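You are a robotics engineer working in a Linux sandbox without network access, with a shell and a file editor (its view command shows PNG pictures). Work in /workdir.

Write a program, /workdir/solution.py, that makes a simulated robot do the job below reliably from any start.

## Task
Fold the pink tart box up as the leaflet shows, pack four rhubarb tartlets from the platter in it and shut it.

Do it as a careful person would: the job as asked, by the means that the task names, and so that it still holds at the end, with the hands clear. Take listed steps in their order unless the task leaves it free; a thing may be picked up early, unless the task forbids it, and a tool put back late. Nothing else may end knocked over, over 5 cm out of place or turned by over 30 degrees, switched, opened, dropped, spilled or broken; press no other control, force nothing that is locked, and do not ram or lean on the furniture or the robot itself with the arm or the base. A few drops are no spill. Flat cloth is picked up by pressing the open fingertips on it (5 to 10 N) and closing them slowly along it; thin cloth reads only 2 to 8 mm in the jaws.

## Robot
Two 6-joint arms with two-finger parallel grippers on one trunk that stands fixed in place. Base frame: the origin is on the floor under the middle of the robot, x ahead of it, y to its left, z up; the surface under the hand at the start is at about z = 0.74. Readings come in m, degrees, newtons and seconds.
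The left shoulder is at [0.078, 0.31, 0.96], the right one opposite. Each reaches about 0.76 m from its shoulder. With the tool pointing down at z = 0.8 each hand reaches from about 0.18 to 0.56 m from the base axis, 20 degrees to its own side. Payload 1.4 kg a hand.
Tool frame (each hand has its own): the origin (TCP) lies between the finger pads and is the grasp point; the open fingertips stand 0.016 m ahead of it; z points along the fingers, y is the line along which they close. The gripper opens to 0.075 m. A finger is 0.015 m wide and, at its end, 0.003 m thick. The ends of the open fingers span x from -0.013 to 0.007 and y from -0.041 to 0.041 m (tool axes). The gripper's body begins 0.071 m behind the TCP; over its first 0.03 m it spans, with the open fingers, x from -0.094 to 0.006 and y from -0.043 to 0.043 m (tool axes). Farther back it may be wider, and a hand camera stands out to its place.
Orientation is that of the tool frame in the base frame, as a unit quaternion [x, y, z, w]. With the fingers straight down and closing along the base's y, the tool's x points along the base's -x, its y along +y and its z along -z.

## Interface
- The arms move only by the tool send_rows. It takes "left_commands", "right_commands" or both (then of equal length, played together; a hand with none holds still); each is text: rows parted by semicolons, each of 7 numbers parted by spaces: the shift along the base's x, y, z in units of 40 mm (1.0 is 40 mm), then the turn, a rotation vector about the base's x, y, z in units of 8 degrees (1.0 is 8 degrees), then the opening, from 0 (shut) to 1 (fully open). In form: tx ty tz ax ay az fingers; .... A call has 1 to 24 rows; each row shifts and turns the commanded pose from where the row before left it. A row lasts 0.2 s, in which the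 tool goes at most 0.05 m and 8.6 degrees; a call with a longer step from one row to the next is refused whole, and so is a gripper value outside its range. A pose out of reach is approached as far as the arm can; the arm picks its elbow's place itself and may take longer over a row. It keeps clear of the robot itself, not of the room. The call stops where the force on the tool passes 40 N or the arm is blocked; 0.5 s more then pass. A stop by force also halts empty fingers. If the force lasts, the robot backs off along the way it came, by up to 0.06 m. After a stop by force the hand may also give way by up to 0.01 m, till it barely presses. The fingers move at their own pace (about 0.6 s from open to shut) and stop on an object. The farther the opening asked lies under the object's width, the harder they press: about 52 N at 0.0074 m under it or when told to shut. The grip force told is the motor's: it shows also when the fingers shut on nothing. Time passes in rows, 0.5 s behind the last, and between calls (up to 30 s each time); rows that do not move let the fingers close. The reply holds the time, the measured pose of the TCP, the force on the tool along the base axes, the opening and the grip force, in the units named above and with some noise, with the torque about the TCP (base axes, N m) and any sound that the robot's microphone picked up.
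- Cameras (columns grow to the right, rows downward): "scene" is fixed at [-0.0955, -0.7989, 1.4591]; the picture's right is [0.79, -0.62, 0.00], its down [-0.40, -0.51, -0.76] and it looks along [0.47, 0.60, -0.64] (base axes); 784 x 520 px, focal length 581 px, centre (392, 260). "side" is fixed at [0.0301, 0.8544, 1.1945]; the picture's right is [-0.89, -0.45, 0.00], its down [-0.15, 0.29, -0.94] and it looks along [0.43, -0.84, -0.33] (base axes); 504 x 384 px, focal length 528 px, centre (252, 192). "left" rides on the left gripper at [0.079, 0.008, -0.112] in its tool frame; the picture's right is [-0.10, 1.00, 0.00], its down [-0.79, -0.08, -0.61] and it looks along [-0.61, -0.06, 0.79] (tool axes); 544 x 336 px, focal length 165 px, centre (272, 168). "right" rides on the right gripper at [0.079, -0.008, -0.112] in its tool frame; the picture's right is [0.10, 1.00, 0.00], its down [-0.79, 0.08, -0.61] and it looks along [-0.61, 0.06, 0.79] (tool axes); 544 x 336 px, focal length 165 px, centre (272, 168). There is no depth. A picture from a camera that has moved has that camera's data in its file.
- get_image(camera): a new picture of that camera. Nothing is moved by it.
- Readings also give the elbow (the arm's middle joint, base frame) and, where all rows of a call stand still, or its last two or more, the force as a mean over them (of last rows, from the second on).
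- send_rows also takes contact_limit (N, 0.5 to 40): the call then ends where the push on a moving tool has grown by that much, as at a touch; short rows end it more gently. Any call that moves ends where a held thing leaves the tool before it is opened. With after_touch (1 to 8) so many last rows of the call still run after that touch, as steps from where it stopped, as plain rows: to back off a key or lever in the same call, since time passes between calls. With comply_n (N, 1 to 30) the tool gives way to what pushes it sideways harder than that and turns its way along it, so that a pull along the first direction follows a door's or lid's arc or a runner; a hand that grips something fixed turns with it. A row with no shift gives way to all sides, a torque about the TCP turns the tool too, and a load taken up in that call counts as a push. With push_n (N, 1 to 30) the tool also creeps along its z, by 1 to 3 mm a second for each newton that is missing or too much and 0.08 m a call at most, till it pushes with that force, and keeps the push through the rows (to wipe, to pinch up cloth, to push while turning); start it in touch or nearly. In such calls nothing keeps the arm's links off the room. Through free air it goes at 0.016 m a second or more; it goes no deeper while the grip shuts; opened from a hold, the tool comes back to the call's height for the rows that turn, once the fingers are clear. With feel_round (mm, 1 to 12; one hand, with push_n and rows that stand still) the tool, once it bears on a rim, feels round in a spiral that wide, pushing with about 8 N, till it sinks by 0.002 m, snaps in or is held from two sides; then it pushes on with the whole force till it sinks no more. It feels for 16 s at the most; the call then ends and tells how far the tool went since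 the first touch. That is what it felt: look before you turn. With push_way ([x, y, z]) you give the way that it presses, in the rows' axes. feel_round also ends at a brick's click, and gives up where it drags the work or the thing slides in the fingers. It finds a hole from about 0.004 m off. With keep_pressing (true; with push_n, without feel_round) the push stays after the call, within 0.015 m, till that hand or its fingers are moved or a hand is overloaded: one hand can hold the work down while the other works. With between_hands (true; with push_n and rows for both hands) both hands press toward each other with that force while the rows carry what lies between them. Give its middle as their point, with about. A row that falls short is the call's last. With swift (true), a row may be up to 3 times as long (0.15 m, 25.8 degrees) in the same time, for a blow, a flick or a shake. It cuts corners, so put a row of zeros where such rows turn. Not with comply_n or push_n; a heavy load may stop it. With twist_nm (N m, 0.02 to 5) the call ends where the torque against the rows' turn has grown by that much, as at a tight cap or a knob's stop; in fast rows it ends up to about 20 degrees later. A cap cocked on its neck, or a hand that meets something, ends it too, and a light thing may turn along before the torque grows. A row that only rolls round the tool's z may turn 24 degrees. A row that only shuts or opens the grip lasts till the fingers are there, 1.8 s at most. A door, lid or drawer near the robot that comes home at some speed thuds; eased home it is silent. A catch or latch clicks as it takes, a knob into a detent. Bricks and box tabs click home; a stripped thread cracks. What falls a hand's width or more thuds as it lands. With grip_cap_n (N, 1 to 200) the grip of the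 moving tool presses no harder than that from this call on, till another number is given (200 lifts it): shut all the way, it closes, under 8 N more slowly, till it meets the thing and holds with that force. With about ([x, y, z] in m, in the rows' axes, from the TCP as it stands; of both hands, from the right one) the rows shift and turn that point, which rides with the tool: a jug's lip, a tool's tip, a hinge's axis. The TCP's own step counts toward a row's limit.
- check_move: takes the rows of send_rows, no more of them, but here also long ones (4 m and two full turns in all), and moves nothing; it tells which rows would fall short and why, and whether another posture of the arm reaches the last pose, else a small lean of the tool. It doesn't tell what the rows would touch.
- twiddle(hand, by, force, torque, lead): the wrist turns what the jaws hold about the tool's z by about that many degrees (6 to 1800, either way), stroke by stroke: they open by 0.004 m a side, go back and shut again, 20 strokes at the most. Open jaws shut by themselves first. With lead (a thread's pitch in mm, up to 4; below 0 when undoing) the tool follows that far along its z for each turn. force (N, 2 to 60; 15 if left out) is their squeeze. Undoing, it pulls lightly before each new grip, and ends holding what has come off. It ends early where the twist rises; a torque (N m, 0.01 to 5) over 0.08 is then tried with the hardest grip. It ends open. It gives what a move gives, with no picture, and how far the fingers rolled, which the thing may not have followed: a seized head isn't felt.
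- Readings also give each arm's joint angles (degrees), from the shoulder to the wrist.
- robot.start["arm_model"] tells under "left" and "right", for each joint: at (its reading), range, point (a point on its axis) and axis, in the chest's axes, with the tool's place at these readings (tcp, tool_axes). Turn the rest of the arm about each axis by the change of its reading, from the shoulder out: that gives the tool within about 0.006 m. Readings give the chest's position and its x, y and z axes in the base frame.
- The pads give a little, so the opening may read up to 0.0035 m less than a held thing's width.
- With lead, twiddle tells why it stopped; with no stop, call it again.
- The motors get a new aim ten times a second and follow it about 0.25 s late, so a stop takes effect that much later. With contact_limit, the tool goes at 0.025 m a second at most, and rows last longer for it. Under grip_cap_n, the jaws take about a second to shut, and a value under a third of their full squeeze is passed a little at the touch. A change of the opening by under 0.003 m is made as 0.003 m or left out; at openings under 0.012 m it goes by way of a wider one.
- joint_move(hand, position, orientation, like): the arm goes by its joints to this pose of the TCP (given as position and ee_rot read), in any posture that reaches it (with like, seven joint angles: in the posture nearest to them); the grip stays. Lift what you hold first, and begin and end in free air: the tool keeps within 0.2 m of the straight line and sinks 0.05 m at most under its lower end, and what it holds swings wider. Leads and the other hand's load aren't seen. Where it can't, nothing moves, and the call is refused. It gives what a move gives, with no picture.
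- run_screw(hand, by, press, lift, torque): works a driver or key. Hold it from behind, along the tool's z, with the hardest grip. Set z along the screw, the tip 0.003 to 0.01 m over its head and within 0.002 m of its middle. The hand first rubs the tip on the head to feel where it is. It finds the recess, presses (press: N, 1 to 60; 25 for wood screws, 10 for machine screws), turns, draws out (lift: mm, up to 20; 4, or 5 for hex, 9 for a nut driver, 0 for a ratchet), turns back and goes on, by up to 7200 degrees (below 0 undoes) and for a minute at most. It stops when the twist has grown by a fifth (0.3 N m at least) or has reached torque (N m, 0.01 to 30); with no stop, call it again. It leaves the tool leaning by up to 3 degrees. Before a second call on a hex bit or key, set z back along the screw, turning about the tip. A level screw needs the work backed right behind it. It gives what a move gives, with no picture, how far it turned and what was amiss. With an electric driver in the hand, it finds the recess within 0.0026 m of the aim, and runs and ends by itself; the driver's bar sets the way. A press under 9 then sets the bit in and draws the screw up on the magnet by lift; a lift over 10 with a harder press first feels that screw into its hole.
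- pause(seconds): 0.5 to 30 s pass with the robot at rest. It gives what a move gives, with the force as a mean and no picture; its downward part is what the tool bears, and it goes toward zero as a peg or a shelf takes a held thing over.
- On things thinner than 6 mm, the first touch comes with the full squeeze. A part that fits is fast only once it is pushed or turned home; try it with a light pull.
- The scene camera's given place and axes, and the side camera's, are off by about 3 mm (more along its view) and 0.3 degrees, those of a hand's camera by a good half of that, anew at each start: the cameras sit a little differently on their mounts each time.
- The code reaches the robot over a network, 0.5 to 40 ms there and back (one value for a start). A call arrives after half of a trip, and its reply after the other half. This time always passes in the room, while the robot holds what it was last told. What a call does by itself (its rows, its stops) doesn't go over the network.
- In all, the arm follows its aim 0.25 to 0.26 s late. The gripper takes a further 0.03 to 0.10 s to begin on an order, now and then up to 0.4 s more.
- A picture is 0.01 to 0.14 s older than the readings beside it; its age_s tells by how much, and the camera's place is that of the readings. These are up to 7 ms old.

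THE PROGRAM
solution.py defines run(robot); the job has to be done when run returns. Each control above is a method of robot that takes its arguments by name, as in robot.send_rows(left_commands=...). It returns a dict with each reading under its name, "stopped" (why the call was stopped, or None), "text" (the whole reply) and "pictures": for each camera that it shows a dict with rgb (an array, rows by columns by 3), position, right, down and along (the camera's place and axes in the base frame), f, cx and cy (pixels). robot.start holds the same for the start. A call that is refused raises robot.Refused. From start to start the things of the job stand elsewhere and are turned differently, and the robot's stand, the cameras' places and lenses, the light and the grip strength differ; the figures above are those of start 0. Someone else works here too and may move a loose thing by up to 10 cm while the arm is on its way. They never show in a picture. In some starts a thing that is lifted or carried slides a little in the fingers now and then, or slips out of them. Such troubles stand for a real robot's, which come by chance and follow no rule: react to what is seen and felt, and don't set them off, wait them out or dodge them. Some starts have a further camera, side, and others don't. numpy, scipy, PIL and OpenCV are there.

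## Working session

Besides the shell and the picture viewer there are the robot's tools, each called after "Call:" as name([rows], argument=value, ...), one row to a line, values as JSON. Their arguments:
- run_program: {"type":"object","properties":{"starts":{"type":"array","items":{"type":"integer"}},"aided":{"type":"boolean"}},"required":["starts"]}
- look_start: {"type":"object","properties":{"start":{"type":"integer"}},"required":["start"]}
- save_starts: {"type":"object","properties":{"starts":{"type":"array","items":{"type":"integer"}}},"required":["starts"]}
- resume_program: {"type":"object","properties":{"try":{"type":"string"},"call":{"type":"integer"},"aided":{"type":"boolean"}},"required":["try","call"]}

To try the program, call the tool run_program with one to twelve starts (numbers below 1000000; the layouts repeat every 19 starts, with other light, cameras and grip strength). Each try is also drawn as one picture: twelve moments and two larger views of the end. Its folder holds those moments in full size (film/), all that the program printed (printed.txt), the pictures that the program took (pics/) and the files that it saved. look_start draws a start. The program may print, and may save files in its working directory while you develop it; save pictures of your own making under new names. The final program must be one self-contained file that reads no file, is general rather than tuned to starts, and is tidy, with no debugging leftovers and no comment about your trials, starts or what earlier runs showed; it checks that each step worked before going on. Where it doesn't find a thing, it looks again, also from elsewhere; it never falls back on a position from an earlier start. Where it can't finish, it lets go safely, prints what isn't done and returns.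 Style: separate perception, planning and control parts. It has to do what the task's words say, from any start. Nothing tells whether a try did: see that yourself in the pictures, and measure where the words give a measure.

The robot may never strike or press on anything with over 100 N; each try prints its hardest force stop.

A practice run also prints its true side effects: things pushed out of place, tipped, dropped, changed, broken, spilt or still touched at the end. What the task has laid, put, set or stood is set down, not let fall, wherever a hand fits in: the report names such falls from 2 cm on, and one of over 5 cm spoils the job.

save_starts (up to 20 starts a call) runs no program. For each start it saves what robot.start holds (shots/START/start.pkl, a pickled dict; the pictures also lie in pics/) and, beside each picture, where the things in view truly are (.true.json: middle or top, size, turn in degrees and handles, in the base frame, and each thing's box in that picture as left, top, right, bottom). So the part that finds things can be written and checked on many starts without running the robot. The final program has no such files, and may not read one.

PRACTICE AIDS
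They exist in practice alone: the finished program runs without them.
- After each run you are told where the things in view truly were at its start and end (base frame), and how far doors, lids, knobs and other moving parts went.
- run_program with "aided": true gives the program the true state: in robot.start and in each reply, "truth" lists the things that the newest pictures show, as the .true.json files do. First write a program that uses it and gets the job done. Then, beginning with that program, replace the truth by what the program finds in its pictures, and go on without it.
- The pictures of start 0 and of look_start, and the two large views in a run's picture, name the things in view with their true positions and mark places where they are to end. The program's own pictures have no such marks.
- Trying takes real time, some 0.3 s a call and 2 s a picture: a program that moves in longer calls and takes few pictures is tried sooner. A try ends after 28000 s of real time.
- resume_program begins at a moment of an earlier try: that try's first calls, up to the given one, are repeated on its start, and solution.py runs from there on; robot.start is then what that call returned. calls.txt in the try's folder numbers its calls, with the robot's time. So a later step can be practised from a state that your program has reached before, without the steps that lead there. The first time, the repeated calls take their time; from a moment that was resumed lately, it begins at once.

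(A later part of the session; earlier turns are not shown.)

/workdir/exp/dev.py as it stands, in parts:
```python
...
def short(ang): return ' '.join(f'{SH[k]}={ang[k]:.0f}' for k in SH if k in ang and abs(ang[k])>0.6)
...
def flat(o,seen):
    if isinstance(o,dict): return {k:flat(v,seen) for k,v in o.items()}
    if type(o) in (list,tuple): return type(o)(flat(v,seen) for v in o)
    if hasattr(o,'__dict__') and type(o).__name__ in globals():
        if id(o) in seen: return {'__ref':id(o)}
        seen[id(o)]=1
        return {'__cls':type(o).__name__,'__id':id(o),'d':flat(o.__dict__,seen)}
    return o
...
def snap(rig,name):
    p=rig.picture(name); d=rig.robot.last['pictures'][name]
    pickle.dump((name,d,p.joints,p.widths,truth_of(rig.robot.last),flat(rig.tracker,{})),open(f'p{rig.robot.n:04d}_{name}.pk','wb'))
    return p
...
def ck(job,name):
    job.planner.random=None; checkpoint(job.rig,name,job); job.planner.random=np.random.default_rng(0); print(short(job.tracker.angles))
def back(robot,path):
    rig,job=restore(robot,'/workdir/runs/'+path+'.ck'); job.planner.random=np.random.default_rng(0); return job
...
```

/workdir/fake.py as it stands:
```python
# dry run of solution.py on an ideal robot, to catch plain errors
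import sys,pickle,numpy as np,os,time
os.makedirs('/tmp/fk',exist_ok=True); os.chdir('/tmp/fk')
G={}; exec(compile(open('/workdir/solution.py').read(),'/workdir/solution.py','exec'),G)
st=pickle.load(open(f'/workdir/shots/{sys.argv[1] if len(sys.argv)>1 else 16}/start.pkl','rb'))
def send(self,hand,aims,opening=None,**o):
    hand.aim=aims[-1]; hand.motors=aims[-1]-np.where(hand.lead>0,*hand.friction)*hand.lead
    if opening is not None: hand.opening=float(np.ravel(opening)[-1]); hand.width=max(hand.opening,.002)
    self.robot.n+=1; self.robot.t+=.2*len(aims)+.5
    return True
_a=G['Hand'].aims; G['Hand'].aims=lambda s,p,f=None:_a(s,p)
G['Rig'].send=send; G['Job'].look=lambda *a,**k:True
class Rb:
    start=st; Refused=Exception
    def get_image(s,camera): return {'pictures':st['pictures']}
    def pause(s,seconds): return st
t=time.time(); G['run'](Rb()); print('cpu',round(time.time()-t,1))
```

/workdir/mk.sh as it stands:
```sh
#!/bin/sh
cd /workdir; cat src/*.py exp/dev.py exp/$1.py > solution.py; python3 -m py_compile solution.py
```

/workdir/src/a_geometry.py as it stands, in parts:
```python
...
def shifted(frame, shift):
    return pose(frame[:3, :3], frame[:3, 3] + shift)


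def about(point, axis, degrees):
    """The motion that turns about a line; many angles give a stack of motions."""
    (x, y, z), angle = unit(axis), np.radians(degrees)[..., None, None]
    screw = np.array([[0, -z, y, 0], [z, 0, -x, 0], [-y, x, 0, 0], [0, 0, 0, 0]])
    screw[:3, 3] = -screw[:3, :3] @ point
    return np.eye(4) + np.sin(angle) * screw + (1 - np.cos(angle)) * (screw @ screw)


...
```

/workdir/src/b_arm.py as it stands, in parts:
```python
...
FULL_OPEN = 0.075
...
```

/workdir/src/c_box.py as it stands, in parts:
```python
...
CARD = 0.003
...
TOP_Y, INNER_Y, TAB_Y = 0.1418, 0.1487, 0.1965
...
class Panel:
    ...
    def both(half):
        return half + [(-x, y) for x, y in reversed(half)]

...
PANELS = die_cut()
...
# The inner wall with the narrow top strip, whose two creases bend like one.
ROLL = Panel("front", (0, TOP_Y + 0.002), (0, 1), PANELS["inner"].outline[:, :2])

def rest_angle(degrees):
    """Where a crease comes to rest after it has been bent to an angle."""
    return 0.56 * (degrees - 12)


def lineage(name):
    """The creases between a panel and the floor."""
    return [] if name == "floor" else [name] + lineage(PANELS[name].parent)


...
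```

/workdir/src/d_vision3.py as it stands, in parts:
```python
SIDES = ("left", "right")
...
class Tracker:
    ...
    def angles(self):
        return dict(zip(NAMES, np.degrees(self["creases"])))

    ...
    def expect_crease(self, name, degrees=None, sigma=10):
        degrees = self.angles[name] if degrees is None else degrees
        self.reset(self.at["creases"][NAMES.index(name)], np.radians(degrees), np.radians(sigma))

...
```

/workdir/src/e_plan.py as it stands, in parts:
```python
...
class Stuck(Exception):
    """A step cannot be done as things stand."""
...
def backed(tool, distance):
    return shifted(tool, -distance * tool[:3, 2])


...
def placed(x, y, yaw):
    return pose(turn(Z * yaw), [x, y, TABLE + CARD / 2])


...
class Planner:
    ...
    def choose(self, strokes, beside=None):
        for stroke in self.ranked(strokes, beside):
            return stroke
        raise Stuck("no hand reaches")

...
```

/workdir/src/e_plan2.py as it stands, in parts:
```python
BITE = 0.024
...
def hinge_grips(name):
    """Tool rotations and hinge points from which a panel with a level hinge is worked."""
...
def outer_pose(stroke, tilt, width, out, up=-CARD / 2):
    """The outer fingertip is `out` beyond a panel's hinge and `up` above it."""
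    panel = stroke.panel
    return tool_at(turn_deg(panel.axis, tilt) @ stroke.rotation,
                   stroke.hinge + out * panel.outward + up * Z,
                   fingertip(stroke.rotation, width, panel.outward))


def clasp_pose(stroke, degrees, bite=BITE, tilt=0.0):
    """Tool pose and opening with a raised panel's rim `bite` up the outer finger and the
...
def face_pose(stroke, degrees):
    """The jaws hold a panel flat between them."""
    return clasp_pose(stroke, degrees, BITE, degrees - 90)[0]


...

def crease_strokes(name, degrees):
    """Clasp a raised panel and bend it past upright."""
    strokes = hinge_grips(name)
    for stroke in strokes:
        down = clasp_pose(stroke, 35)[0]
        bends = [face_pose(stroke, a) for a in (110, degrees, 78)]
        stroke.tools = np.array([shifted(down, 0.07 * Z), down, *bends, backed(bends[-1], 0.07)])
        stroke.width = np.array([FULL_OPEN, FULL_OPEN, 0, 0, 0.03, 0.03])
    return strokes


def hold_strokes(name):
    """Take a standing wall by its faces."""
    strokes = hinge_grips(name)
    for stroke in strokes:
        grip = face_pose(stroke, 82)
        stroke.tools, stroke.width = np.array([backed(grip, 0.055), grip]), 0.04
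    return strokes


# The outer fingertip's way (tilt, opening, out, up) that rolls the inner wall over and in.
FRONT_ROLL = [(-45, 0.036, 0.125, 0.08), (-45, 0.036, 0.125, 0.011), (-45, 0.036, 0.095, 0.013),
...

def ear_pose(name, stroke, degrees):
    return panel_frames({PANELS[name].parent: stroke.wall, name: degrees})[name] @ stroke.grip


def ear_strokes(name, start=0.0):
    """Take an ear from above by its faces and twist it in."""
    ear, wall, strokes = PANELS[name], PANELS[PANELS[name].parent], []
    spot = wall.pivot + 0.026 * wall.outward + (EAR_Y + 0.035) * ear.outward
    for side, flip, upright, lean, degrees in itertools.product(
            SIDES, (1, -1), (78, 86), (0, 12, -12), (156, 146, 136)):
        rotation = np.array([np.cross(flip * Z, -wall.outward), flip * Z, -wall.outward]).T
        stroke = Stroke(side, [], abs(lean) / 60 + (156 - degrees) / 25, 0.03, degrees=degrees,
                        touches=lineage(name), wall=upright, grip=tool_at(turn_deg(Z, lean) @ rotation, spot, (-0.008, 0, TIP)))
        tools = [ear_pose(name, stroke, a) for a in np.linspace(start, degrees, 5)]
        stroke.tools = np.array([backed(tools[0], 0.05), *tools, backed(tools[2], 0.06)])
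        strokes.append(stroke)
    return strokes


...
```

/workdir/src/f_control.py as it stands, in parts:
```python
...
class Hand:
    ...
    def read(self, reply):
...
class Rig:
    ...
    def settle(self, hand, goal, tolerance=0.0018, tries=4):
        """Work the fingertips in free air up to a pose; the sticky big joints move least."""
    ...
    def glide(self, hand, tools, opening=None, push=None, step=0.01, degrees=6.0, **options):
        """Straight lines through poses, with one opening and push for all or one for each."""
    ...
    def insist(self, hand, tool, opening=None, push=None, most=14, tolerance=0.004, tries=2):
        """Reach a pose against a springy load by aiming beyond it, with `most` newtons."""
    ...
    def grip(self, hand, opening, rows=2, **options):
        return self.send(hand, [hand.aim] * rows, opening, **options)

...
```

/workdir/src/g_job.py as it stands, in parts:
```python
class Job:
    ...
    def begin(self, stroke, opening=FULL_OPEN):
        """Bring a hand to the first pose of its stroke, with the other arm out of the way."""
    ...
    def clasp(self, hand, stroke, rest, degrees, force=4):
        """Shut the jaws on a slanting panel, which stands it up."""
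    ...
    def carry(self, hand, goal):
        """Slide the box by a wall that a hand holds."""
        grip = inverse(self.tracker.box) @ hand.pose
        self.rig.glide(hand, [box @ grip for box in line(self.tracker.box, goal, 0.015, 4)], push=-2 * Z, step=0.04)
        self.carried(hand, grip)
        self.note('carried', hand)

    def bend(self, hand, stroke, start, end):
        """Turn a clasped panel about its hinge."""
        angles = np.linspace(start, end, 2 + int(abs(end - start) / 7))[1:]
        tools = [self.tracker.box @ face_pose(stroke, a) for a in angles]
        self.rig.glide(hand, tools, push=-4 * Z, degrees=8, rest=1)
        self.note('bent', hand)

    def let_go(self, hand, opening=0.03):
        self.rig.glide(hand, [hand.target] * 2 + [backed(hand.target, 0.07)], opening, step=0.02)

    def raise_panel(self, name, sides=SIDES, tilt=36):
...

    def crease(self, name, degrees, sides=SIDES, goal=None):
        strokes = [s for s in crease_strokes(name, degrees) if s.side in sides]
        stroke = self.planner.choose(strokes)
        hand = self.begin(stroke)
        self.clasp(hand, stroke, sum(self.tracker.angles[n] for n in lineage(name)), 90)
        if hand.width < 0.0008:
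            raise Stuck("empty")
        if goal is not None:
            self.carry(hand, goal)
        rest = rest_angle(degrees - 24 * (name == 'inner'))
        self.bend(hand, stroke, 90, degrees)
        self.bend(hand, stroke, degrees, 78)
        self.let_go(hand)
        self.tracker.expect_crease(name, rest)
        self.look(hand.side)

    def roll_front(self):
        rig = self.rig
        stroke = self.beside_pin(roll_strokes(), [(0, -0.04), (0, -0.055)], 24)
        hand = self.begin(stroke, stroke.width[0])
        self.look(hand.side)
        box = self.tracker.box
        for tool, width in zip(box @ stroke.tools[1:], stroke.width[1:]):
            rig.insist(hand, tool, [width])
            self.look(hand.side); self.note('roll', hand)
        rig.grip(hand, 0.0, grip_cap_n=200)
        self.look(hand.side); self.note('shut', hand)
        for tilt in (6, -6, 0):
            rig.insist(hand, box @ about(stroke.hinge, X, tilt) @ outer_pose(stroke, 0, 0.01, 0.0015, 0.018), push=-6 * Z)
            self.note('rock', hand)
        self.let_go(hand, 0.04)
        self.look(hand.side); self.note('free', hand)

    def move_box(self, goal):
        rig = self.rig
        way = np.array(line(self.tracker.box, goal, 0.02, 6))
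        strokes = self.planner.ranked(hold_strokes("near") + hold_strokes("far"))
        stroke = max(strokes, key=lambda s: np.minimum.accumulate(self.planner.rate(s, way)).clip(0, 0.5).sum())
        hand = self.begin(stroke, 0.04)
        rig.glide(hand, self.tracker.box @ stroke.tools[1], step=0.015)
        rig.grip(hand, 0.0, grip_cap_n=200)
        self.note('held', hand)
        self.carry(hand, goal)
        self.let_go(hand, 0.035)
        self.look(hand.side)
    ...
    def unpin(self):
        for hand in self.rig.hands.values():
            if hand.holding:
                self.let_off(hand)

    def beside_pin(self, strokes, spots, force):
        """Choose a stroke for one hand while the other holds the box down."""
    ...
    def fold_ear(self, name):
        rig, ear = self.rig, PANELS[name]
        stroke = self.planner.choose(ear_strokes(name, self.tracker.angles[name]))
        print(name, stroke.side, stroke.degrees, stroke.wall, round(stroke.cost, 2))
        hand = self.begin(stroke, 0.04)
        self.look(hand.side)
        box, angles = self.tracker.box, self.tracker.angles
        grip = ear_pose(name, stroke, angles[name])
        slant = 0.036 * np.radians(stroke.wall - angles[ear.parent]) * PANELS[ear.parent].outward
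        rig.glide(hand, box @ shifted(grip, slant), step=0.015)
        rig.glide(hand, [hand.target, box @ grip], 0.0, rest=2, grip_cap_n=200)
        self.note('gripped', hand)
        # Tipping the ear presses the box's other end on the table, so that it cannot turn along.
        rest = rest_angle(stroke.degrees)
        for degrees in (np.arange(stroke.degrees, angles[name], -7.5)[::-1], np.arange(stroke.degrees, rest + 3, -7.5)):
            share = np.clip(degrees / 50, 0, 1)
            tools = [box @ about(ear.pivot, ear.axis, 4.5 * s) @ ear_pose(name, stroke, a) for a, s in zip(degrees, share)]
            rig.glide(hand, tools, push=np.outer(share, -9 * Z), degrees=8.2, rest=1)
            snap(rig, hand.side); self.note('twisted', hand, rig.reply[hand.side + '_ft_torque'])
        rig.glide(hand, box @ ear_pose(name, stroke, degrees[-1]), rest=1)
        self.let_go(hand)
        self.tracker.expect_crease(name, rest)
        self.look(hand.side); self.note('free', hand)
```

Call:
resume_program(try="runs/031_start16", call=106, aided=true)

```text
start 16: the program crashed; ended at 307 s after 53 calls; force stops 0; side effects: none; picture: runs/035_start16/film.png
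truly, at the start (base frame, m): pink tart box middle [0.365, -0.046, 0.741], turned -169.0 degrees; rhubarb tartlet middle [0.386, 0.232, 0.76], turned -79.0 degrees; pink tart box inside top [0.365, -0.047, 0.743], turned -169.0 degrees; rhubarb tartlet middle [0.37, 0.319, 0.76], turned -42.0 degrees; rhubarb tartlet middle [0.294, 0.215, 0.76], turned -5.0 degrees; rhubarb tartlet middle [0.278, 0.302, 0.76], turned 32.0 degrees; pink tart box right front ear middle [0.233, 0.049, 0.741], turned to -0.0 degrees (shut 90.0, open 0.0); pink tart box front wall middle [0.343, 0.069, 0.741], turned to -0.0 degrees (shut 90.0, open 0.0); pink tart box wall top middle [0.338, 0.097, 0.741], turned to -0.0 degrees (shut 90.0, open 0.0); pink tart box inner wall middle [0.333, 0.124, 0.741], turned to 0.0 degrees (shut 90.0, open 0.0); pink tart box right side middle [0.255, -0.066, 0.741], turned to 0.0 degrees (shut 90.0, open 0.0); platter middle [0.332, 0.267, 0.744], turned 101.0 degrees; pink tart box left front ear middle [0.453, 0.09, 0.741], turned to -0.0 degrees (shut 90.0, open 0.0); pink tart box left side middle [0.474, -0.025, 0.741], turned to 0.0 degrees (shut 90.0, open 0.0); pink tart box right back ear middle [0.276, -0.18, 0.741], turned to 0.0 degrees (shut 90.0, open 0.0); pink tart box back wall middle [0.386, -0.161, 0.741], turned to -0.0 degrees (shut 90.0, open 0.0)
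truly, at the end (base frame, m): pink tart box middle [0.555, -0.136, 0.742], turned -45.0 degrees; rhubarb tartlet middle [0.386, 0.232, 0.76], turned -79.0 degrees; pink tart box inside top [0.556, -0.135, 0.743], turned -45.0 degrees; rhubarb tartlet middle [0.37, 0.319, 0.76], turned -42.0 degrees; rhubarb tartlet middle [0.294, 0.215, 0.76], turned -5.0 degrees; rhubarb tartlet middle [0.278, 0.302, 0.76], turned 32.0 degrees; pink tart box left front ear middle [0.4, -0.145, 0.764], turned to -21.7 degrees (shut 90.0, open 0.0); pink tart box inner wall middle [0.442, -0.249, 0.765], turned to 63.2 degrees (shut 90.0, open 0.0); pink tart box left side middle [0.49, -0.071, 0.766], turned to 75.7 degrees (shut 90.0, open 0.0); pink tart box front wall middle [0.472, -0.219, 0.743], turned to 0.8 degrees (shut 90.0, open 0.0); pink tart box wall top middle [0.452, -0.239, 0.743], turned to -0.1 degrees (shut 90.0, open 0.0); pink tart box right front ear middle [0.54, -0.287, 0.765], turned to -1.2 degrees (shut 90.0, open 0.0); pink tart box left back ear middle [0.574, -0.024, 0.773], turned to 80.2 degrees (shut 90.0, open 0.0); platter middle [0.332, 0.267, 0.744], turned 101.0 degrees; pink tart box right side middle [0.622, -0.204, 0.765], turned to 69.4 degrees (shut 90.0, open 0.0); pink tart box back wall middle [0.638, -0.054, 0.742], turned to 0.1 degrees (shut 90.0, open 0.0)
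truly, parts that move: pink tart box right front ear turns from 90 (shut) to 0 (open) degrees: -0 at the start, -1.2 to -0 on the way, -1.2 at the end; pink tart box front wall turns from 90 (shut) to 0 (open) degrees: -0 at the start, -0.1 to 1.9 on the way, 0.8 at the end; pink tart box wall top turns from 90 (shut) to 0 (open) degrees: -0 at the start, -0.1 to 15.1 on the way, -0.1 at the end; pink tart box inner wall turns from 90 (shut) to 0 (open) degrees: 0 at the start, -0.4 to 124.4 on the way, 63.2 at the end; pink tart box right side turns from 90 (shut) to 0 (open) degrees: 0 at the start, 0 to 88.5 on the way, 69.4 at the end; pink tart box left front ear turns from 90 (shut) to 0 (open) degrees: -0 at the start, -50.8 to 1.3 on the way, -21.7 at the end; pink tart box left side turns from 90 (shut) to 0 (open) degrees: 0 at the start, 0 to 92.4 on the way, 75.7 at the end; pink tart box right back ear turns from 90 (shut) to 0 (open) degrees: 0 at the start, -1.6 to 151.2 on the way, 78.3 at the end
L0.7 111 down -2,166,-1 t-2.5 w74.5 F0,0,24 g0 b-1,-1,0
112 shut 0,166,-1 t-2.9 w55.7 F0,4,25 g16 b0,1,0
113 tilted -4,155,15 t43.9 w52.2 F0,5,27 g0 b0,1,0 in=39 top=15
116 clasped 2,149,39 t-3.2 w2.6 F4,2,4 g23 b-2,-5,-1 in=71 top=12
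L0.6 N=69 F=71 in=25 flap=76 NF=-1 NB=-1 FF=-1 FB=-1 NW=70 FW=70
122 clasped 1,147,28 t0.4 w2.0 F2,2,1 g59 b-2,-2,0 in=76 fr=2
123 bent -1,123,18 t44.9 w2.0 F1,-1,4 g59 b-1,-7,0 in=124 fr=-0
124 bent -1,146,25 t-13.0 w2.0 F-2,-3,4 g59 b-1,-8,0 in=76 top=1
L0.5 CHECKPOINT inner call 126 t 253.1
N=69 F=71 top=1 in=64 flap=75 NF=-1 NB=-1 FF=-1 FB=-1 NW=70 FW=70
near back ear right 156 86 0.2
L0.5 130 gripped -91,-114,27 t4.0 w2.0 F-2,0,1 g58 b-4,6,1 tilt3 NB=-2 bk=3 N=86 flap=75
132 twisted -77,-50,28 t-3.2 w2.3 F3,-1,18 g59 b-12,17,5 NB=151 N=88 bk=0 [1.13, 0.19, 0.01]
134 twisted -60,-79,30 t-1.7 w2.3 F-1,-1,10 g60 b-12,17,5 NB=87 N=84 [0.7, 0.14, 0.15]
L0.6 137 free -42,-97,99 t0.9 w30.2 F0,-1,-1 g0 b-1,-1,0 NB=78 N=70
far back ear right 156 78 0.0
L0.2 141 gripped 94,-129,24 t11.6 w2.0 F4,1,0 g59 b2,3,0 FB=-2 F=78
143 twisted 79,-46,27 t-10.6 w2.3 F2,-3,12 g59 b6,5,0 FB=154 [0.97, -0.16, 0.02]
145 twisted 56,-84,32 t-1.7 w2.3 F1,-3,9 g59 b6,5,0 FB=91 [0.68, -0.29, -0.3]
L0.7 148 free 63,-90,98 t0.7 w29.9 F0,0,-1 g0 b-2,-1,0 FB=80 F=72
far front ear right 156 86 0.0
L0.1 152 gripped 91,130,25 t-4.0 w2.0 F3,0,0 g59 b3,-1,1 tilt2 in=63 fr=2 F=86 bk=-2
154 twisted 61,41,24 t5.4 w3.5 F0,1,9 g59 b210,83,140 tilt2 F=92 [-0.38, -0.09, -1.34]
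156 twisted 45,74,26 t1.5 w2.0 F0,-1,9 g59 b210,85,141 FF=-51 [-0.1, -0.27, 0.02]
L0.3 159 free 101,117,97 t-0.2 w29.9 F0,0,-1 g0 b0,0,0 FF=-22 F=76 bk=0
Traceback (most recent call last):
  File "solution.py", line 1458, in run
    job.fold_ear(n)
    ~~~~~~~~~~~~^^^
  File "solution.py", line 1333, in fold_ear
    stroke = self.planner.choose(ear_strokes(name, self.tracker.angles[name]))
  File "solution.py", line 761, in choose
    raise Stuck("no hand reaches")
<run_path>.Stuck: no hand reaches
```

```bash
cd /workdir
python3 - <<'E'
s=open('src/g_job.py').read()
a=s.index('        for degrees in (np.arange(stroke.degrees'); b=s.index('        rig.glide(hand, box @ ear_pose(name, stroke, degrees[-1])')
s=s[:a]+'''        tipped = box @ about(ear.pivot, ear.axis, 4.5)
        rig.glide(hand, tipped @ grip, push=-9 * Z, rest=1)
        self.note('tipped', hand, rig.reply[hand.side + '_ft_torque'])
        for degrees in (np.arange(stroke.degrees, angles[name], -7.5)[::-1], np.arange(stroke.degrees, rest + 3, -7.5)):
            rig.glide(hand, [tipped @ ear_pose(name, stroke, a) for a in degrees], push=-9 * Z, degrees=8.2, rest=1)
            snap(rig, hand.side); self.note('twisted', hand, rig.reply[hand.side + '_ft_torque'])
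'''+s[b:]
open('src/g_job.py','w').write(s)
E
cat > exp/e16.py <<'E'
def run(robot):
    job=back(robot,'035_start16/inner')
    for n in ('far front ear','near front ear','near back ear','far back ear'):
        job.fold_ear(n)
    job.move_box(placed(.37,-.2,np.radians(-35)))
    ck(job,'ears')
E
./mk.sh e16 && python3 fake.py | tail -3
```

```text
CHECKPOINT ears call 171 t 78.5
N=69 F=71 top=1 in=64 flap=75 NF=81 NB=81 FF=81 FB=81 NW=70 FW=70
cpu 1.2
```

Call:
resume_program(try="runs/035_start16", call=126, aided=true)

```text
start 16: the program ran to its end; ended at 338 s after 54 calls; force stops 0; side effects: none; picture: runs/036_start16/film.png
truly, at the start (base frame, m): pink tart box middle [0.365, -0.046, 0.741], turned -169.0 degrees; rhubarb tartlet middle [0.386, 0.232, 0.76], turned -79.0 degrees; pink tart box inside top [0.365, -0.047, 0.743], turned -169.0 degrees; rhubarb tartlet middle [0.37, 0.319, 0.76], turned -42.0 degrees; rhubarb tartlet middle [0.294, 0.215, 0.76], turned -5.0 degrees; rhubarb tartlet middle [0.278, 0.302, 0.76], turned 32.0 degrees; pink tart box right front ear middle [0.233, 0.049, 0.741], turned to -0.0 degrees (shut 90.0, open 0.0); pink tart box front wall middle [0.343, 0.069, 0.741], turned to -0.0 degrees (shut 90.0, open 0.0); pink tart box wall top middle [0.338, 0.097, 0.741], turned to -0.0 degrees (shut 90.0, open 0.0); pink tart box inner wall middle [0.333, 0.124, 0.741], turned to 0.0 degrees (shut 90.0, open 0.0); pink tart box right side middle [0.255, -0.066, 0.741], turned to 0.0 degrees (shut 90.0, open 0.0); platter middle [0.332, 0.267, 0.744], turned 101.0 degrees; pink tart box left front ear middle [0.453, 0.09, 0.741], turned to -0.0 degrees (shut 90.0, open 0.0); pink tart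 box left side middle [0.474, -0.025, 0.741], turned to 0.0 degrees (shut 90.0, open 0.0); pink tart box right back ear middle [0.276, -0.18, 0.741], turned to 0.0 degrees (shut 90.0, open 0.0); pink tart box back wall middle [0.386, -0.161, 0.741], turned to -0.0 degrees (shut 90.0, open 0.0)
truly, at the end (base frame, m): pink tart box middle [0.374, -0.201, 0.742], turned 146.0 degrees; rhubarb tartlet middle [0.386, 0.232, 0.76], turned -79.0 degrees; pink tart box inside top [0.373, -0.202, 0.743], turned 146.0 degrees; rhubarb tartlet middle [0.37, 0.319, 0.76], turned -42.0 degrees; rhubarb tartlet middle [0.294, 0.215, 0.76], turned -5.0 degrees; rhubarb tartlet middle [0.278, 0.302, 0.76], turned 32.0 degrees; pink tart box right side middle [0.295, -0.148, 0.765], turned to 70.1 degrees (shut 90.0, open 0.0); pink tart box right back ear middle [0.265, -0.239, 0.774], turned to 80.5 degrees (shut 90.0, open 0.0); pink tart box right front ear middle [0.37, -0.086, 0.775], turned to 80.6 degrees (shut 90.0, open 0.0); pink tart box back wall middle [0.308, -0.298, 0.742], turned to -0.0 degrees (shut 90.0, open 0.0); pink tart box front wall middle [0.439, -0.104, 0.742], turned to 0.2 degrees (shut 90.0, open 0.0); pink tart box left back ear middle [0.378, -0.316, 0.774], turned to 78.8 degrees (shut 90.0, open 0.0); pink tart box left front ear middle [0.481, -0.161, 0.774], turned to 80.8 degrees (shut 90.0, open 0.0); pink tart box wall top middle [0.455, -0.081, 0.742], turned to 0.9 degrees (shut 90.0, open 0.0); pink tart box inner wall middle [0.463, -0.069, 0.764], turned to 63.0 degrees (shut 90.0, open 0.0); pink tart box left side middle [0.452, -0.254, 0.765], turned to 72.1 degrees (shut 90.0, open 0.0)
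truly, parts that move: pink tart box right front ear turns from 90 (shut) to 0 (open) degrees: -0 at the start, -2 to 154.6 on the way, 80.6 at the end; pink tart box front wall turns from 90 (shut) to 0 (open) degrees: -0 at the start, -0.1 to 2.1 on the way, 0.2 at the end; pink tart box wall top turns from 90 (shut) to 0 (open) degrees: -0 at the start, -0 to 15.1 on the way, 0.9 at the end; pink tart box inner wall turns from 90 (shut) to 0 (open) degrees: 0 at the start, -0.4 to 124.4 on the way, 63 at the end; pink tart box right side turns from 90 (shut) to 0 (open) degrees: 0 at the start, 0 to 87.8 on the way, 70.1 at the end; pink tart box left front ear turns from 90 (shut) to 0 (open) degrees: -0 at the start, -1.6 to 156.3 on the way, 80.8 at the end; pink tart box left side turns from 90 (shut) to 0 (open) degrees: 0 at the start, 0 to 80.3 on the way, 72.1 at the end; pink tart box right back ear turns from 90 (shut) to 0 (open) degrees: 0 at the start, -1.2 to 155.2 on the way, 80.5 at the end
far front ear right 156 78 0.0
L0.1 130 gripped 95,130,27 t-11.8 w2.0 F4,0,1 g59 b2,-2,1 FF=-2 in=64 F=78
131 tipped 95,127,26 t-11.3 w2.0 F4,3,11 g59 b2,-3,1 [-0.73, 0.17, 0.09]
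133 twisted 77,49,29 t10.7 w2.3 F2,3,12 g59 b3,-2,0 FF=156 F=80 [-0.87, -0.14, 0.12]
135 twisted 55,85,34 t2.0 w2.3 F1,3,11 g59 b3,-2,0 FF=92 [-0.65, -0.34, 0.26]
L0.7 138 free 66,88,97 t-0.2 w30.2 F-3,-2,0 g0 b-2,-2,0 FF=81 F=72
near front ear right 156 86 0.0
L0.8 142 gripped -86,116,24 t-4.8 w2.0 F-2,0,0 g59 b4,-4,-1 tilt2 NF=-2 fr=2 N=85 bk=-3
143 tipped -89,112,24 t-4.8 w2.0 F1,3,7 g59 b2,-5,1 bk=0 [-0.61, -0.08, -0.05]
145 twisted -77,49,24 t3.9 w2.0 F0,1,16 g59 b0,-8,2 NF=155 N=86 [-1.05, 0.12, 0.24]
147 twisted -60,77,26 t2.0 w2.3 F-2,1,10 g60 b0,-8,2 NF=93 [-0.67, 0.09, -0.15]
L0.5 150 free -58,90,97 t0.4 w29.9 F0,-1,-1 g0 b0,-2,0 NF=81 N=70
near back ear right 156 86 0.2
L0.5 154 gripped -93,-113,25 t3.5 w2.0 F-2,1,2 g59 b-4,6,0 tilt3 bk=2 N=86 flap=75
155 tipped -93,-112,25 t3.1 w2.0 F1,-4,5 g59 b-5,7,0 bk=-0 [0.59, -0.21, 0.0]
157 twisted -76,-50,26 t-3.4 w2.3 F3,1,17 g59 b-4,11,1 NB=155 N=88 fr=0 [1.03, 0.07, 0.04]
159 twisted -60,-78,28 t-1.6 w2.3 F-1,-1,9 g59 b-4,11,1 NB=90 N=84 [0.63, 0.07, 0.13]
L0.6 162 free -44,-94,97 t0.7 w29.9 F0,-1,-1 g0 b0,-1,0 NB=81 N=70
far back ear right 156 78 0.0
L0.2 166 gripped 92,-126,23 t11.5 w2.0 F2,0,-1 g59 b1,2,0 FB=-2 F=79
167 tipped 93,-122,24 t11.5 w2.0 F2,-1,7 g59 b1,4,0 [0.68, 0.07, -0.08]
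169 twisted 71,-46,28 t-11.6 w2.3 F-2,-2,8 g59 b-2,9,-1 FB=150 [1.09, -0.17, 0.29]
171 twisted 54,-81,31 t-1.1 w2.3 F-1,-1,8 g59 b0,6,0 FB=91 [0.52, -0.24, -0.2]
L0.7 174 free 67,-92,98 t0.7 w30.2 F-2,0,0 g0 b-1,-1,0 FB=79 F=72
177 held -87,-5,24 t-8.8 w2.0 F-1,-1,1 g59 b3,0,0 N=81
178 carried -87,-5,23 t-8.6 w2.0 F-3,-2,5 g60 b2,0,0
L0.6 CHECKPOINT ears call 180 t 338.2
N=70 F=72 top=1 in=63 flap=75 NF=81 NB=80 FF=81 FB=79 NW=70 FW=70
```

```bash
cd /workdir && python3 - <<'E'
s=open('src/e_plan2.py').read()
a=s.index("# The outer fingertip's way"); b=s.index('def ear_pose')
s=s[:a]+'''# Angles of the front wall and of the roll on it while the hand that holds the roll lifts both.
FRONT_LIFT = [(0, 72), (18, 68), (36, 62), (55, 58), (30, 60)]
# Ways of the outer fingertip: tilt, opening, distance out from the front hinge, height.
FRONT_PUSH = [(-45, 0, 0.085, 0.07), (-45, 0, 0.075, 0.008), (-45, 0, 0.04, 0.009),
              (-45, 0, 0.027, 0.022), (-40, 0, 0.012, 0.032), (-35, 0, -0.006, 0.035),
              (-35, 0, 0.03, 0.028), (-30, 0, 0.075, 0.03)]
FRONT_ROLL = [(-30, 0.042, 0.095, 0.031), (-30, 0.042, 0.03, 0.031), (-30, 0.042, 0.014, 0.033),
              (-22, 0.04, 0.002, 0.034), (-8, 0.033, 0.0015, 0.028),
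              (0, 0.024, 0.0015, 0.022), (0, 0.015, 0.0015, 0.019)]


def front_strokes():
    """Lift the front wall by the inner wall, push it upright and roll the inner wall in."""
    strokes, front = hinge_grips("inner"), PANELS["front"]
    for stroke in strokes:
        lift = [about(front.pivot, front.axis, wall) @ face_pose(stroke, roll) for wall, roll in FRONT_LIFT]
        stroke.lift = np.array([backed(lift[0], 0.05), *lift, backed(lift[-1], 0.05)])
        stroke.panel, stroke.hinge = front, front.pivot + stroke.hinge[0] * X
        stroke.shove, stroke.roll = (np.array([outer_pose(stroke, *point) for point in way])
                                     for way in (FRONT_PUSH, FRONT_ROLL))
        stroke.tools, stroke.width = np.vstack([stroke.lift, stroke.shove, stroke.roll]), 0.02
        stroke.touches += ["near front ear", "far front ear"]
    return strokes


'''+s[b:]
open('src/e_plan2.py','w').write(s)
s=open('src/g_job.py').read()
a=s.index('    def roll_front'); b=s.index("        rig.grip(hand, 0.0, grip_cap_n=200)\n        self.look(hand.side); self.note('shut'")
s=s[:a]+'''    def roll_front(self):
        rig = self.rig
        stroke = self.beside_pin(front_strokes(), [(0, -0.035), (0, -0.05)], 24)
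        hand = self.begin(stroke, 0.04)
        self.look(hand.side)
        box = self.tracker.box
        rig.glide(hand, box @ stroke.lift[1], step=0.015)
        rig.grip(hand, 0.0, grip_cap_n=200)
        for tool in box @ stroke.lift[2:-1]:
            rig.insist(hand, tool)
            self.note('lift', hand)
        rig.glide(hand, box @ stroke.lift[[-2, -2, -1]], 0.03, step=0.02)
        self.look(hand.side); self.note('free', hand)
        rig.glide(hand, box @ np.array([shifted(stroke.shove[0], 0.04 * Z), *stroke.shove[:2]]), 0.0, step=0.02, degrees=8)
        rig.settle(hand, box @ stroke.shove[1], 0.003)
        for tool in box @ stroke.shove[2:-2]:
            rig.insist(hand, tool)
            self.note('shove', hand)
        rig.glide(hand, box @ stroke.shove[-2:])
        self.look(hand.side); self.stroke = stroke; ck(self, 'shoved')
        self.roll_in(hand, stroke)

    def roll_in(self, hand, stroke):
        rig, box = self.rig, self.tracker.box
        for tool, point in zip(box @ stroke.roll, FRONT_ROLL):
            rig.insist(hand, tool, [point[1]])
            snap(rig, hand.side); self.note('roll', hand)
'''+s[b:]
open('src/g_job.py','w').write(s)
E
cat > exp/e16.py <<'E'
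def run(robot):
    job=back(robot,'036_start16/ears')
    job.roll_front(); job.unpin(); ck(job,'rolled')
E
./mk.sh e16 && python3 fake.py | tail -32
```

```text
184 pinned 0,-46,1 t-0.2 w2.0 F1,0,-2 g0 b
188 lift -2,143,48 t-3.9 w2.0 F-1,0,-1 g0 b
189 lift 0,129,63 t8.0 w2.0 F-1,0,-1 g0 b
190 lift 0,109,73 t23.0 w2.0 F-1,0,-1 g0 b
191 lift 2,139,62 t-0.2 w2.0 F-1,0,-1 g0 b
192 free -21,136,106 t0.1 w30.0 F-1,0,-1 g0 b
194 shove -10,132,11 t-45.0 w2.0 F-1,0,-1 g0 b
195 shove -11,120,23 t-45.0 w2.0 F-1,0,-1 g0 b
196 shove -10,105,34 t-40.0 w2.0 F-1,0,-1 g0 b
197 shove -10,87,37 t-35.0 w2.0 F-1,0,-1 g0 b
CHECKPOINT shoved call 198 t 27.0
N=70 F=72 top=1 in=63 flap=75 NF=81 NB=80 FF=81 FB=79 NW=70 FW=70
200 roll -10,171,44 t-30.1 w42.0 F-1,0,-1 g0 b
202 roll -10,102,41 t-29.9 w42.0 F-1,0,-1 g0 b
204 roll -10,89,45 t-30.0 w42.0 F-1,0,-1 g0 b
206 roll -11,76,43 t-21.9 w40.0 F-1,0,-1 g0 b
208 roll -10,77,33 t-8.0 w33.0 F-1,0,-1 g0 b
210 roll -10,81,24 t-0.0 w24.0 F-1,0,-1 g0 b
212 roll -8,87,24 t-0.3 w15.0 F-1,0,-1 g0 b
213 shut -8,87,24 t-0.3 w2.0 F-1,0,-1 g0 b
214 rock -12,85,17 t6.3 w2.0 F-1,0,-1 g0 b
215 rock -8,92,23 t-6.3 w2.0 F-1,0,-1 g0 b
216 rock -12,87,18 t0.3 w2.0 F-1,0,-1 g0 b
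217 free -39,87,85 t0.1 w40.0 F-1,0,-1 g0 b
CHECKPOINT rolled call 219 t 41.99999999999999
N=70 F=72 top=1 in=63 flap=75 NF=81 NB=80 FF=81 FB=79 NW=70 FW=70
cpu 0.5
```

Call:
resume_program(try="runs/036_start16", call=180, aided=true)

```text
start 16: the program ran to its end; ended at 399 s after 60 calls; force stops 0; side effects: pie box inner is still touched; picture: runs/037_start16/film.png
truly, at the start (base frame, m): pink tart box middle [0.365, -0.046, 0.741], turned -169.0 degrees; rhubarb tartlet middle [0.386, 0.232, 0.76], turned -79.0 degrees; pink tart box inside top [0.365, -0.047, 0.743], turned -169.0 degrees; rhubarb tartlet middle [0.37, 0.319, 0.76], turned -42.0 degrees; rhubarb tartlet middle [0.294, 0.215, 0.76], turned -5.0 degrees; rhubarb tartlet middle [0.278, 0.302, 0.76], turned 32.0 degrees; pink tart box right front ear middle [0.233, 0.049, 0.741], turned to -0.0 degrees (shut 90.0, open 0.0); pink tart box front wall middle [0.343, 0.069, 0.741], turned to -0.0 degrees (shut 90.0, open 0.0); pink tart box wall top middle [0.338, 0.097, 0.741], turned to -0.0 degrees (shut 90.0, open 0.0); pink tart box inner wall middle [0.333, 0.124, 0.741], turned to 0.0 degrees (shut 90.0, open 0.0); pink tart box right side middle [0.255, -0.066, 0.741], turned to 0.0 degrees (shut 90.0, open 0.0); platter middle [0.332, 0.267, 0.744], turned 101.0 degrees; pink tart box left front ear middle [0.453, 0.09, 0.741], turned to -0.0 degrees (shut 90.0, open 0.0); pink tart box left side middle [0.474, -0.025, 0.741], turned to 0.0 degrees (shut 90.0, open 0.0); pink tart box right back ear middle [0.276, -0.18, 0.741], turned to 0.0 degrees (shut 90.0, open 0.0); pink tart box back wall middle [0.386, -0.161, 0.741], turned to -0.0 degrees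 (shut 90.0, open 0.0)
truly, at the end (base frame, m): pink tart box middle [0.374, -0.203, 0.742], turned 146.0 degrees; rhubarb tartlet middle [0.386, 0.232, 0.76], turned -79.0 degrees; pink tart box inside top [0.373, -0.205, 0.743], turned 146.0 degrees; rhubarb tartlet middle [0.37, 0.319, 0.76], turned -42.0 degrees; rhubarb tartlet middle [0.294, 0.215, 0.76], turned -5.0 degrees; rhubarb tartlet middle [0.278, 0.302, 0.76], turned 32.0 degrees; pink tart box inner wall middle [0.423, -0.129, 0.807], turned to 76.6 degrees (shut 90.0, open 0.0); pink tart box wall top middle [0.435, -0.111, 0.792], turned to 4.2 degrees (shut 90.0, open 0.0); pink tart box right front ear middle [0.368, -0.088, 0.775], turned to 81.2 degrees (shut 90.0, open 0.0); pink tart box front wall middle [0.429, -0.12, 0.765], turned to 69.4 degrees (shut 90.0, open 0.0); pink tart box left side middle [0.452, -0.255, 0.765], turned to 72.0 degrees (shut 90.0, open 0.0); pink tart box left front ear middle [0.48, -0.163, 0.774], turned to 81.9 degrees (shut 90.0, open 0.0); pink tart box right side middle [0.294, -0.151, 0.765], turned to 70.0 degrees (shut 90.0, open 0.0); pink tart box left back ear middle [0.378, -0.319, 0.774], turned to 78.6 degrees (shut 90.0, open 0.0); pink tart box back wall middle [0.309, -0.3, 0.742], turned to 0.0 degrees (shut 90.0, open 0.0); pink tart box right back ear middle [0.265, -0.242, 0.774], turned to 80.4 degrees (shut 90.0, open 0.0)
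truly, parts that move: pink tart box right front ear turns from 90 (shut) to 0 (open) degrees: -0 at the start, -2 to 154.6 on the way, 81.2 at the end; pink tart box front wall turns from 90 (shut) to 0 (open) degrees: -0 at the start, -0 to 98.6 on the way, 69.4 at the end; pink tart box wall top turns from 90 (shut) to 0 (open) degrees: -0 at the start, -0 to 10.1 on the way, 4.2 at the end; pink tart box inner wall turns from 90 (shut) to 0 (open) degrees: 0 at the start, 0 to 76.6 on the way, 76.6 at the end; pink tart box right side turns from 90 (shut) to 0 (open) degrees: 0 at the start, 0 to 87.8 on the way, 70 at the end; pink tart box left front ear turns from 90 (shut) to 0 (open) degrees: -0 at the start, -1.6 to 156.3 on the way, 81.9 at the end; pink tart box left side turns from 90 (shut) to 0 (open) degrees: 0 at the start, 0 to 80.3 on the way, 72 at the end; pink tart box right back ear turns from 90 (shut) to 0 (open) degrees: 0 at the start, -1.2 to 155.2 on the way, 80.4 at the end
184 pinned -2,-48,3 t0.6 w0.0 F0,1,23 g45 b2,4,0 N=70
L0.3 190 lift -2,146,45 t-3.2 w2.0 F-3,4,-2 g59 b0,0,2 in=71 top=4 fr=12
191 lift -3,131,64 t7.7 w2.0 F-1,5,-3 g59 b0,0,2 in=61 fr=33
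193 lift -1,115,71 t24.0 w2.0 F5,-3,-1 g59 b0,0,2 in=66 fr=45
   ! 194 stopped stopped in row 5 (left hand): the arm was blocked; the commanded pose is now the measured one
194 lift -4,138,56 t1.0 w2.0 F0,0,-2 g59 b1,0,2 in=61 fr=27
L0.3 196 free -16,138,105 t0.3 w30.2 F3,-2,1 g0 b0,1,1 fr=21
200 shove -14,136,4 t-44.8 w0.0 F3,1,-2 g44 b0,1,1
202 shove -8,124,23 t-44.3 w0.0 F3,1,-2 g44 b1,-1,0 fr=42
204 shove -6,109,34 t-39.7 w0.0 F2,2,-2 g44 b1,-2,0 fr=62
206 shove -7,91,38 t-34.3 w0.0 F3,3,-2 g44 b1,-2,0 top=2 fr=90 in=58 NF=97 FF=95
L0.0 CHECKPOINT shoved call 208 t 374.2
N=69 F=71 fr=45 top=2 in=58 flap=75 NF=81 NB=80 FF=81 FB=79 NW=70 FW=70
210 roll -9,169,41 t-30.0 w42.3 F0,-1,-2 g0 b0,2,1 fr=45 NF=81 FF=81
213 roll -10,104,50 t-30.1 w42.3 F-2,5,4 g0 b0,2,1 top=4 fr=93 in=62 NF=106 FF=104 F=71
216 roll -4,92,51 t-29.9 w42.3 F-2,8,6 g0 b1,1,1 fr=98 NF=114 FF=116
219 roll 0,81,54 t-21.2 w38.9 F1,12,16 g0 b2,-1,0 top=10 in=59 NF=118 FF=120
222 roll -1,78,57 t-5.4 w32.8 F-2,12,20 g0 b2,-1,0
225 roll -1,75,57 t-1.0 w23.5 F-6,10,24 g0 b2,-1,0 in=63 NF=121 FF=122 N=72
228 roll -2,75,56 t-1.4 w15.4 F-4,5,22 g0 b2,-1,0 in=66
L0.2 230 shut 9,70,59 t-3.1 w0.0 F-6,2,19 g41 b11,1,1 in=68 top=8 NF=123
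232 rock 6,70,50 t4.2 w0.0 F-9,4,28 g42 b11,1,1 FF=124 F=72
234 rock 6,71,55 t-11.0 w0.0 F-8,5,22 g42 b11,1,1 in=70
236 rock 4,72,48 t-2.0 w0.0 F-8,3,28 g42 b11,1,1 NF=125
L0.2 238 free -32,95,82 t0.7 w40.0 F2,-3,0 g0 b-2,3,1 in=74 top=4 NF=82 fr=72 N=70 FF=83
CHECKPOINT rolled call 240 t 398.6
N=70 F=72 fr=72 top=4 in=74 flap=75 NF=82 NB=80 FF=83 FB=79 NW=70 FW=70
```

```bash
cd /workdir
python3 - <<'E'
s=open('src/e_plan2.py').read()
a=s.index('def crease_strokes'); b=s.index('def hold_strokes')
s=s[:a]+'''def flat_pose(stroke, degrees, tilt, width):
    """The outer fingertip alone bears on a panel, where it held it."""
    angle, reach = np.radians(degrees), stroke.panel.depth - BITE
    return outer_pose(stroke, tilt, width, reach * np.cos(angle) + CARD / 2 * np.sin(angle),
                      reach * np.sin(angle) - CARD / 2 * np.cos(angle))


# Panel angle, tilt and opening while the jaws open and one finger lays the panel flat.
FLATTEN = [(128, 38, 0.008), (130, 30, 0.026), (134, 18, 0.042), (155, 8, 0.045), (180, 0, 0.045)]


def crease_strokes(name):
    """Clasp a raised panel, bend it past upright and press it flat."""
    strokes = hinge_grips(name)
    for stroke in strokes:
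        down, up = clasp_pose(stroke, 35)[0], flat_pose(stroke, 75, 0, 0.045)
        stroke.tools = np.array([shifted(down, 0.07 * Z), down, face_pose(stroke, FLATTEN[0][0]),
                                 flat_pose(stroke, *FLATTEN[-1]), shifted(up, 0.07 * Z)])
        stroke.width = np.array([FULL_OPEN, FULL_OPEN, 0, 0.045, 0.045])
    return strokes


'''+s[b:]
s=s.replace("(78, 86), (0, 12, -12)","(87,), (0, 12, -12)").replace("face_pose(stroke, 82)","face_pose(stroke, 88)")
open('src/e_plan2.py','w').write(s)
s=open('src/g_job.py').read()
a=s.index('    def crease('); b=s.index('    def roll_front')
s=s[:a]+'''    def crease(self, name, degrees, sides=SIDES, goal=None):
        rig = self.rig
        stroke = self.planner.choose([s for s in crease_strokes(name) if s.side in sides])
        hand = self.begin(stroke)
        self.clasp(hand, stroke, sum(self.tracker.angles[n] for n in lineage(name)), 90)
        if hand.width < 0.0008:
            raise Stuck("empty")
        if goal is not None:
            self.carry(hand, goal)
        self.bend(hand, stroke, 90, FLATTEN[0][0])
        box = self.tracker.box
        if degrees > FLATTEN[0][0]:
            way = [(min(angle, degrees), tilt, width) for angle, tilt, width in FLATTEN]
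            rig.grip(hand, way[0][2], 1)
            rig.glide(hand, [box @ flat_pose(stroke, *point) for point in way], [w for _, _, w in way],
                      np.outer([1, 2, 3, 4, 4 + 3 * (degrees >= 180)], -Z), 0.004, 4, rest=1)
            snap(rig, hand.side); self.note('flat', hand)
            rig.glide(hand, [box @ flat_pose(stroke, a, 0, 0.045) for a in (150, 125, 100, 75)] + [box @ stroke.tools[-1]], step=0.015)
        else:
            self.bend(hand, stroke, FLATTEN[0][0], 78)
            self.let_go(hand)
        self.tracker.expect_crease(name, rest_angle(degrees))
        self.look(hand.side); self.note('free', hand)

'''+s[b:]
open('src/g_job.py','w').write(s)
s=open('src/c_box.py').read()
s=s.replace("(0, TOP_Y + 0.002)","(0, TOP_Y - 0.001)")
open('src/c_box.py','w').write(s)
E
cat > exp/e16.py <<'E'
def run(robot):
    job=back(robot,'031_start16/flap')
    for n,a in (('near',180),('far',180),('near wing',172),('far wing',172),('flap',180)):
        print(n); job.crease(n,a)
    ck(job,'flat')
    job.raise_panel('inner',tilt=48); print(short(job.tracker.angles))
    job.crease('inner',128); ck(job,'inner')
E
./mk.sh e16 && python3 fake.py | tail -3
```

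```text
CHECKPOINT inner call 163 t 110.2
N=94 F=94 fr=1 in=65 flap=94 NF=-1 NB=-1 FF=-1 FB=-1 NW=90 FW=90
cpu 0.7
```

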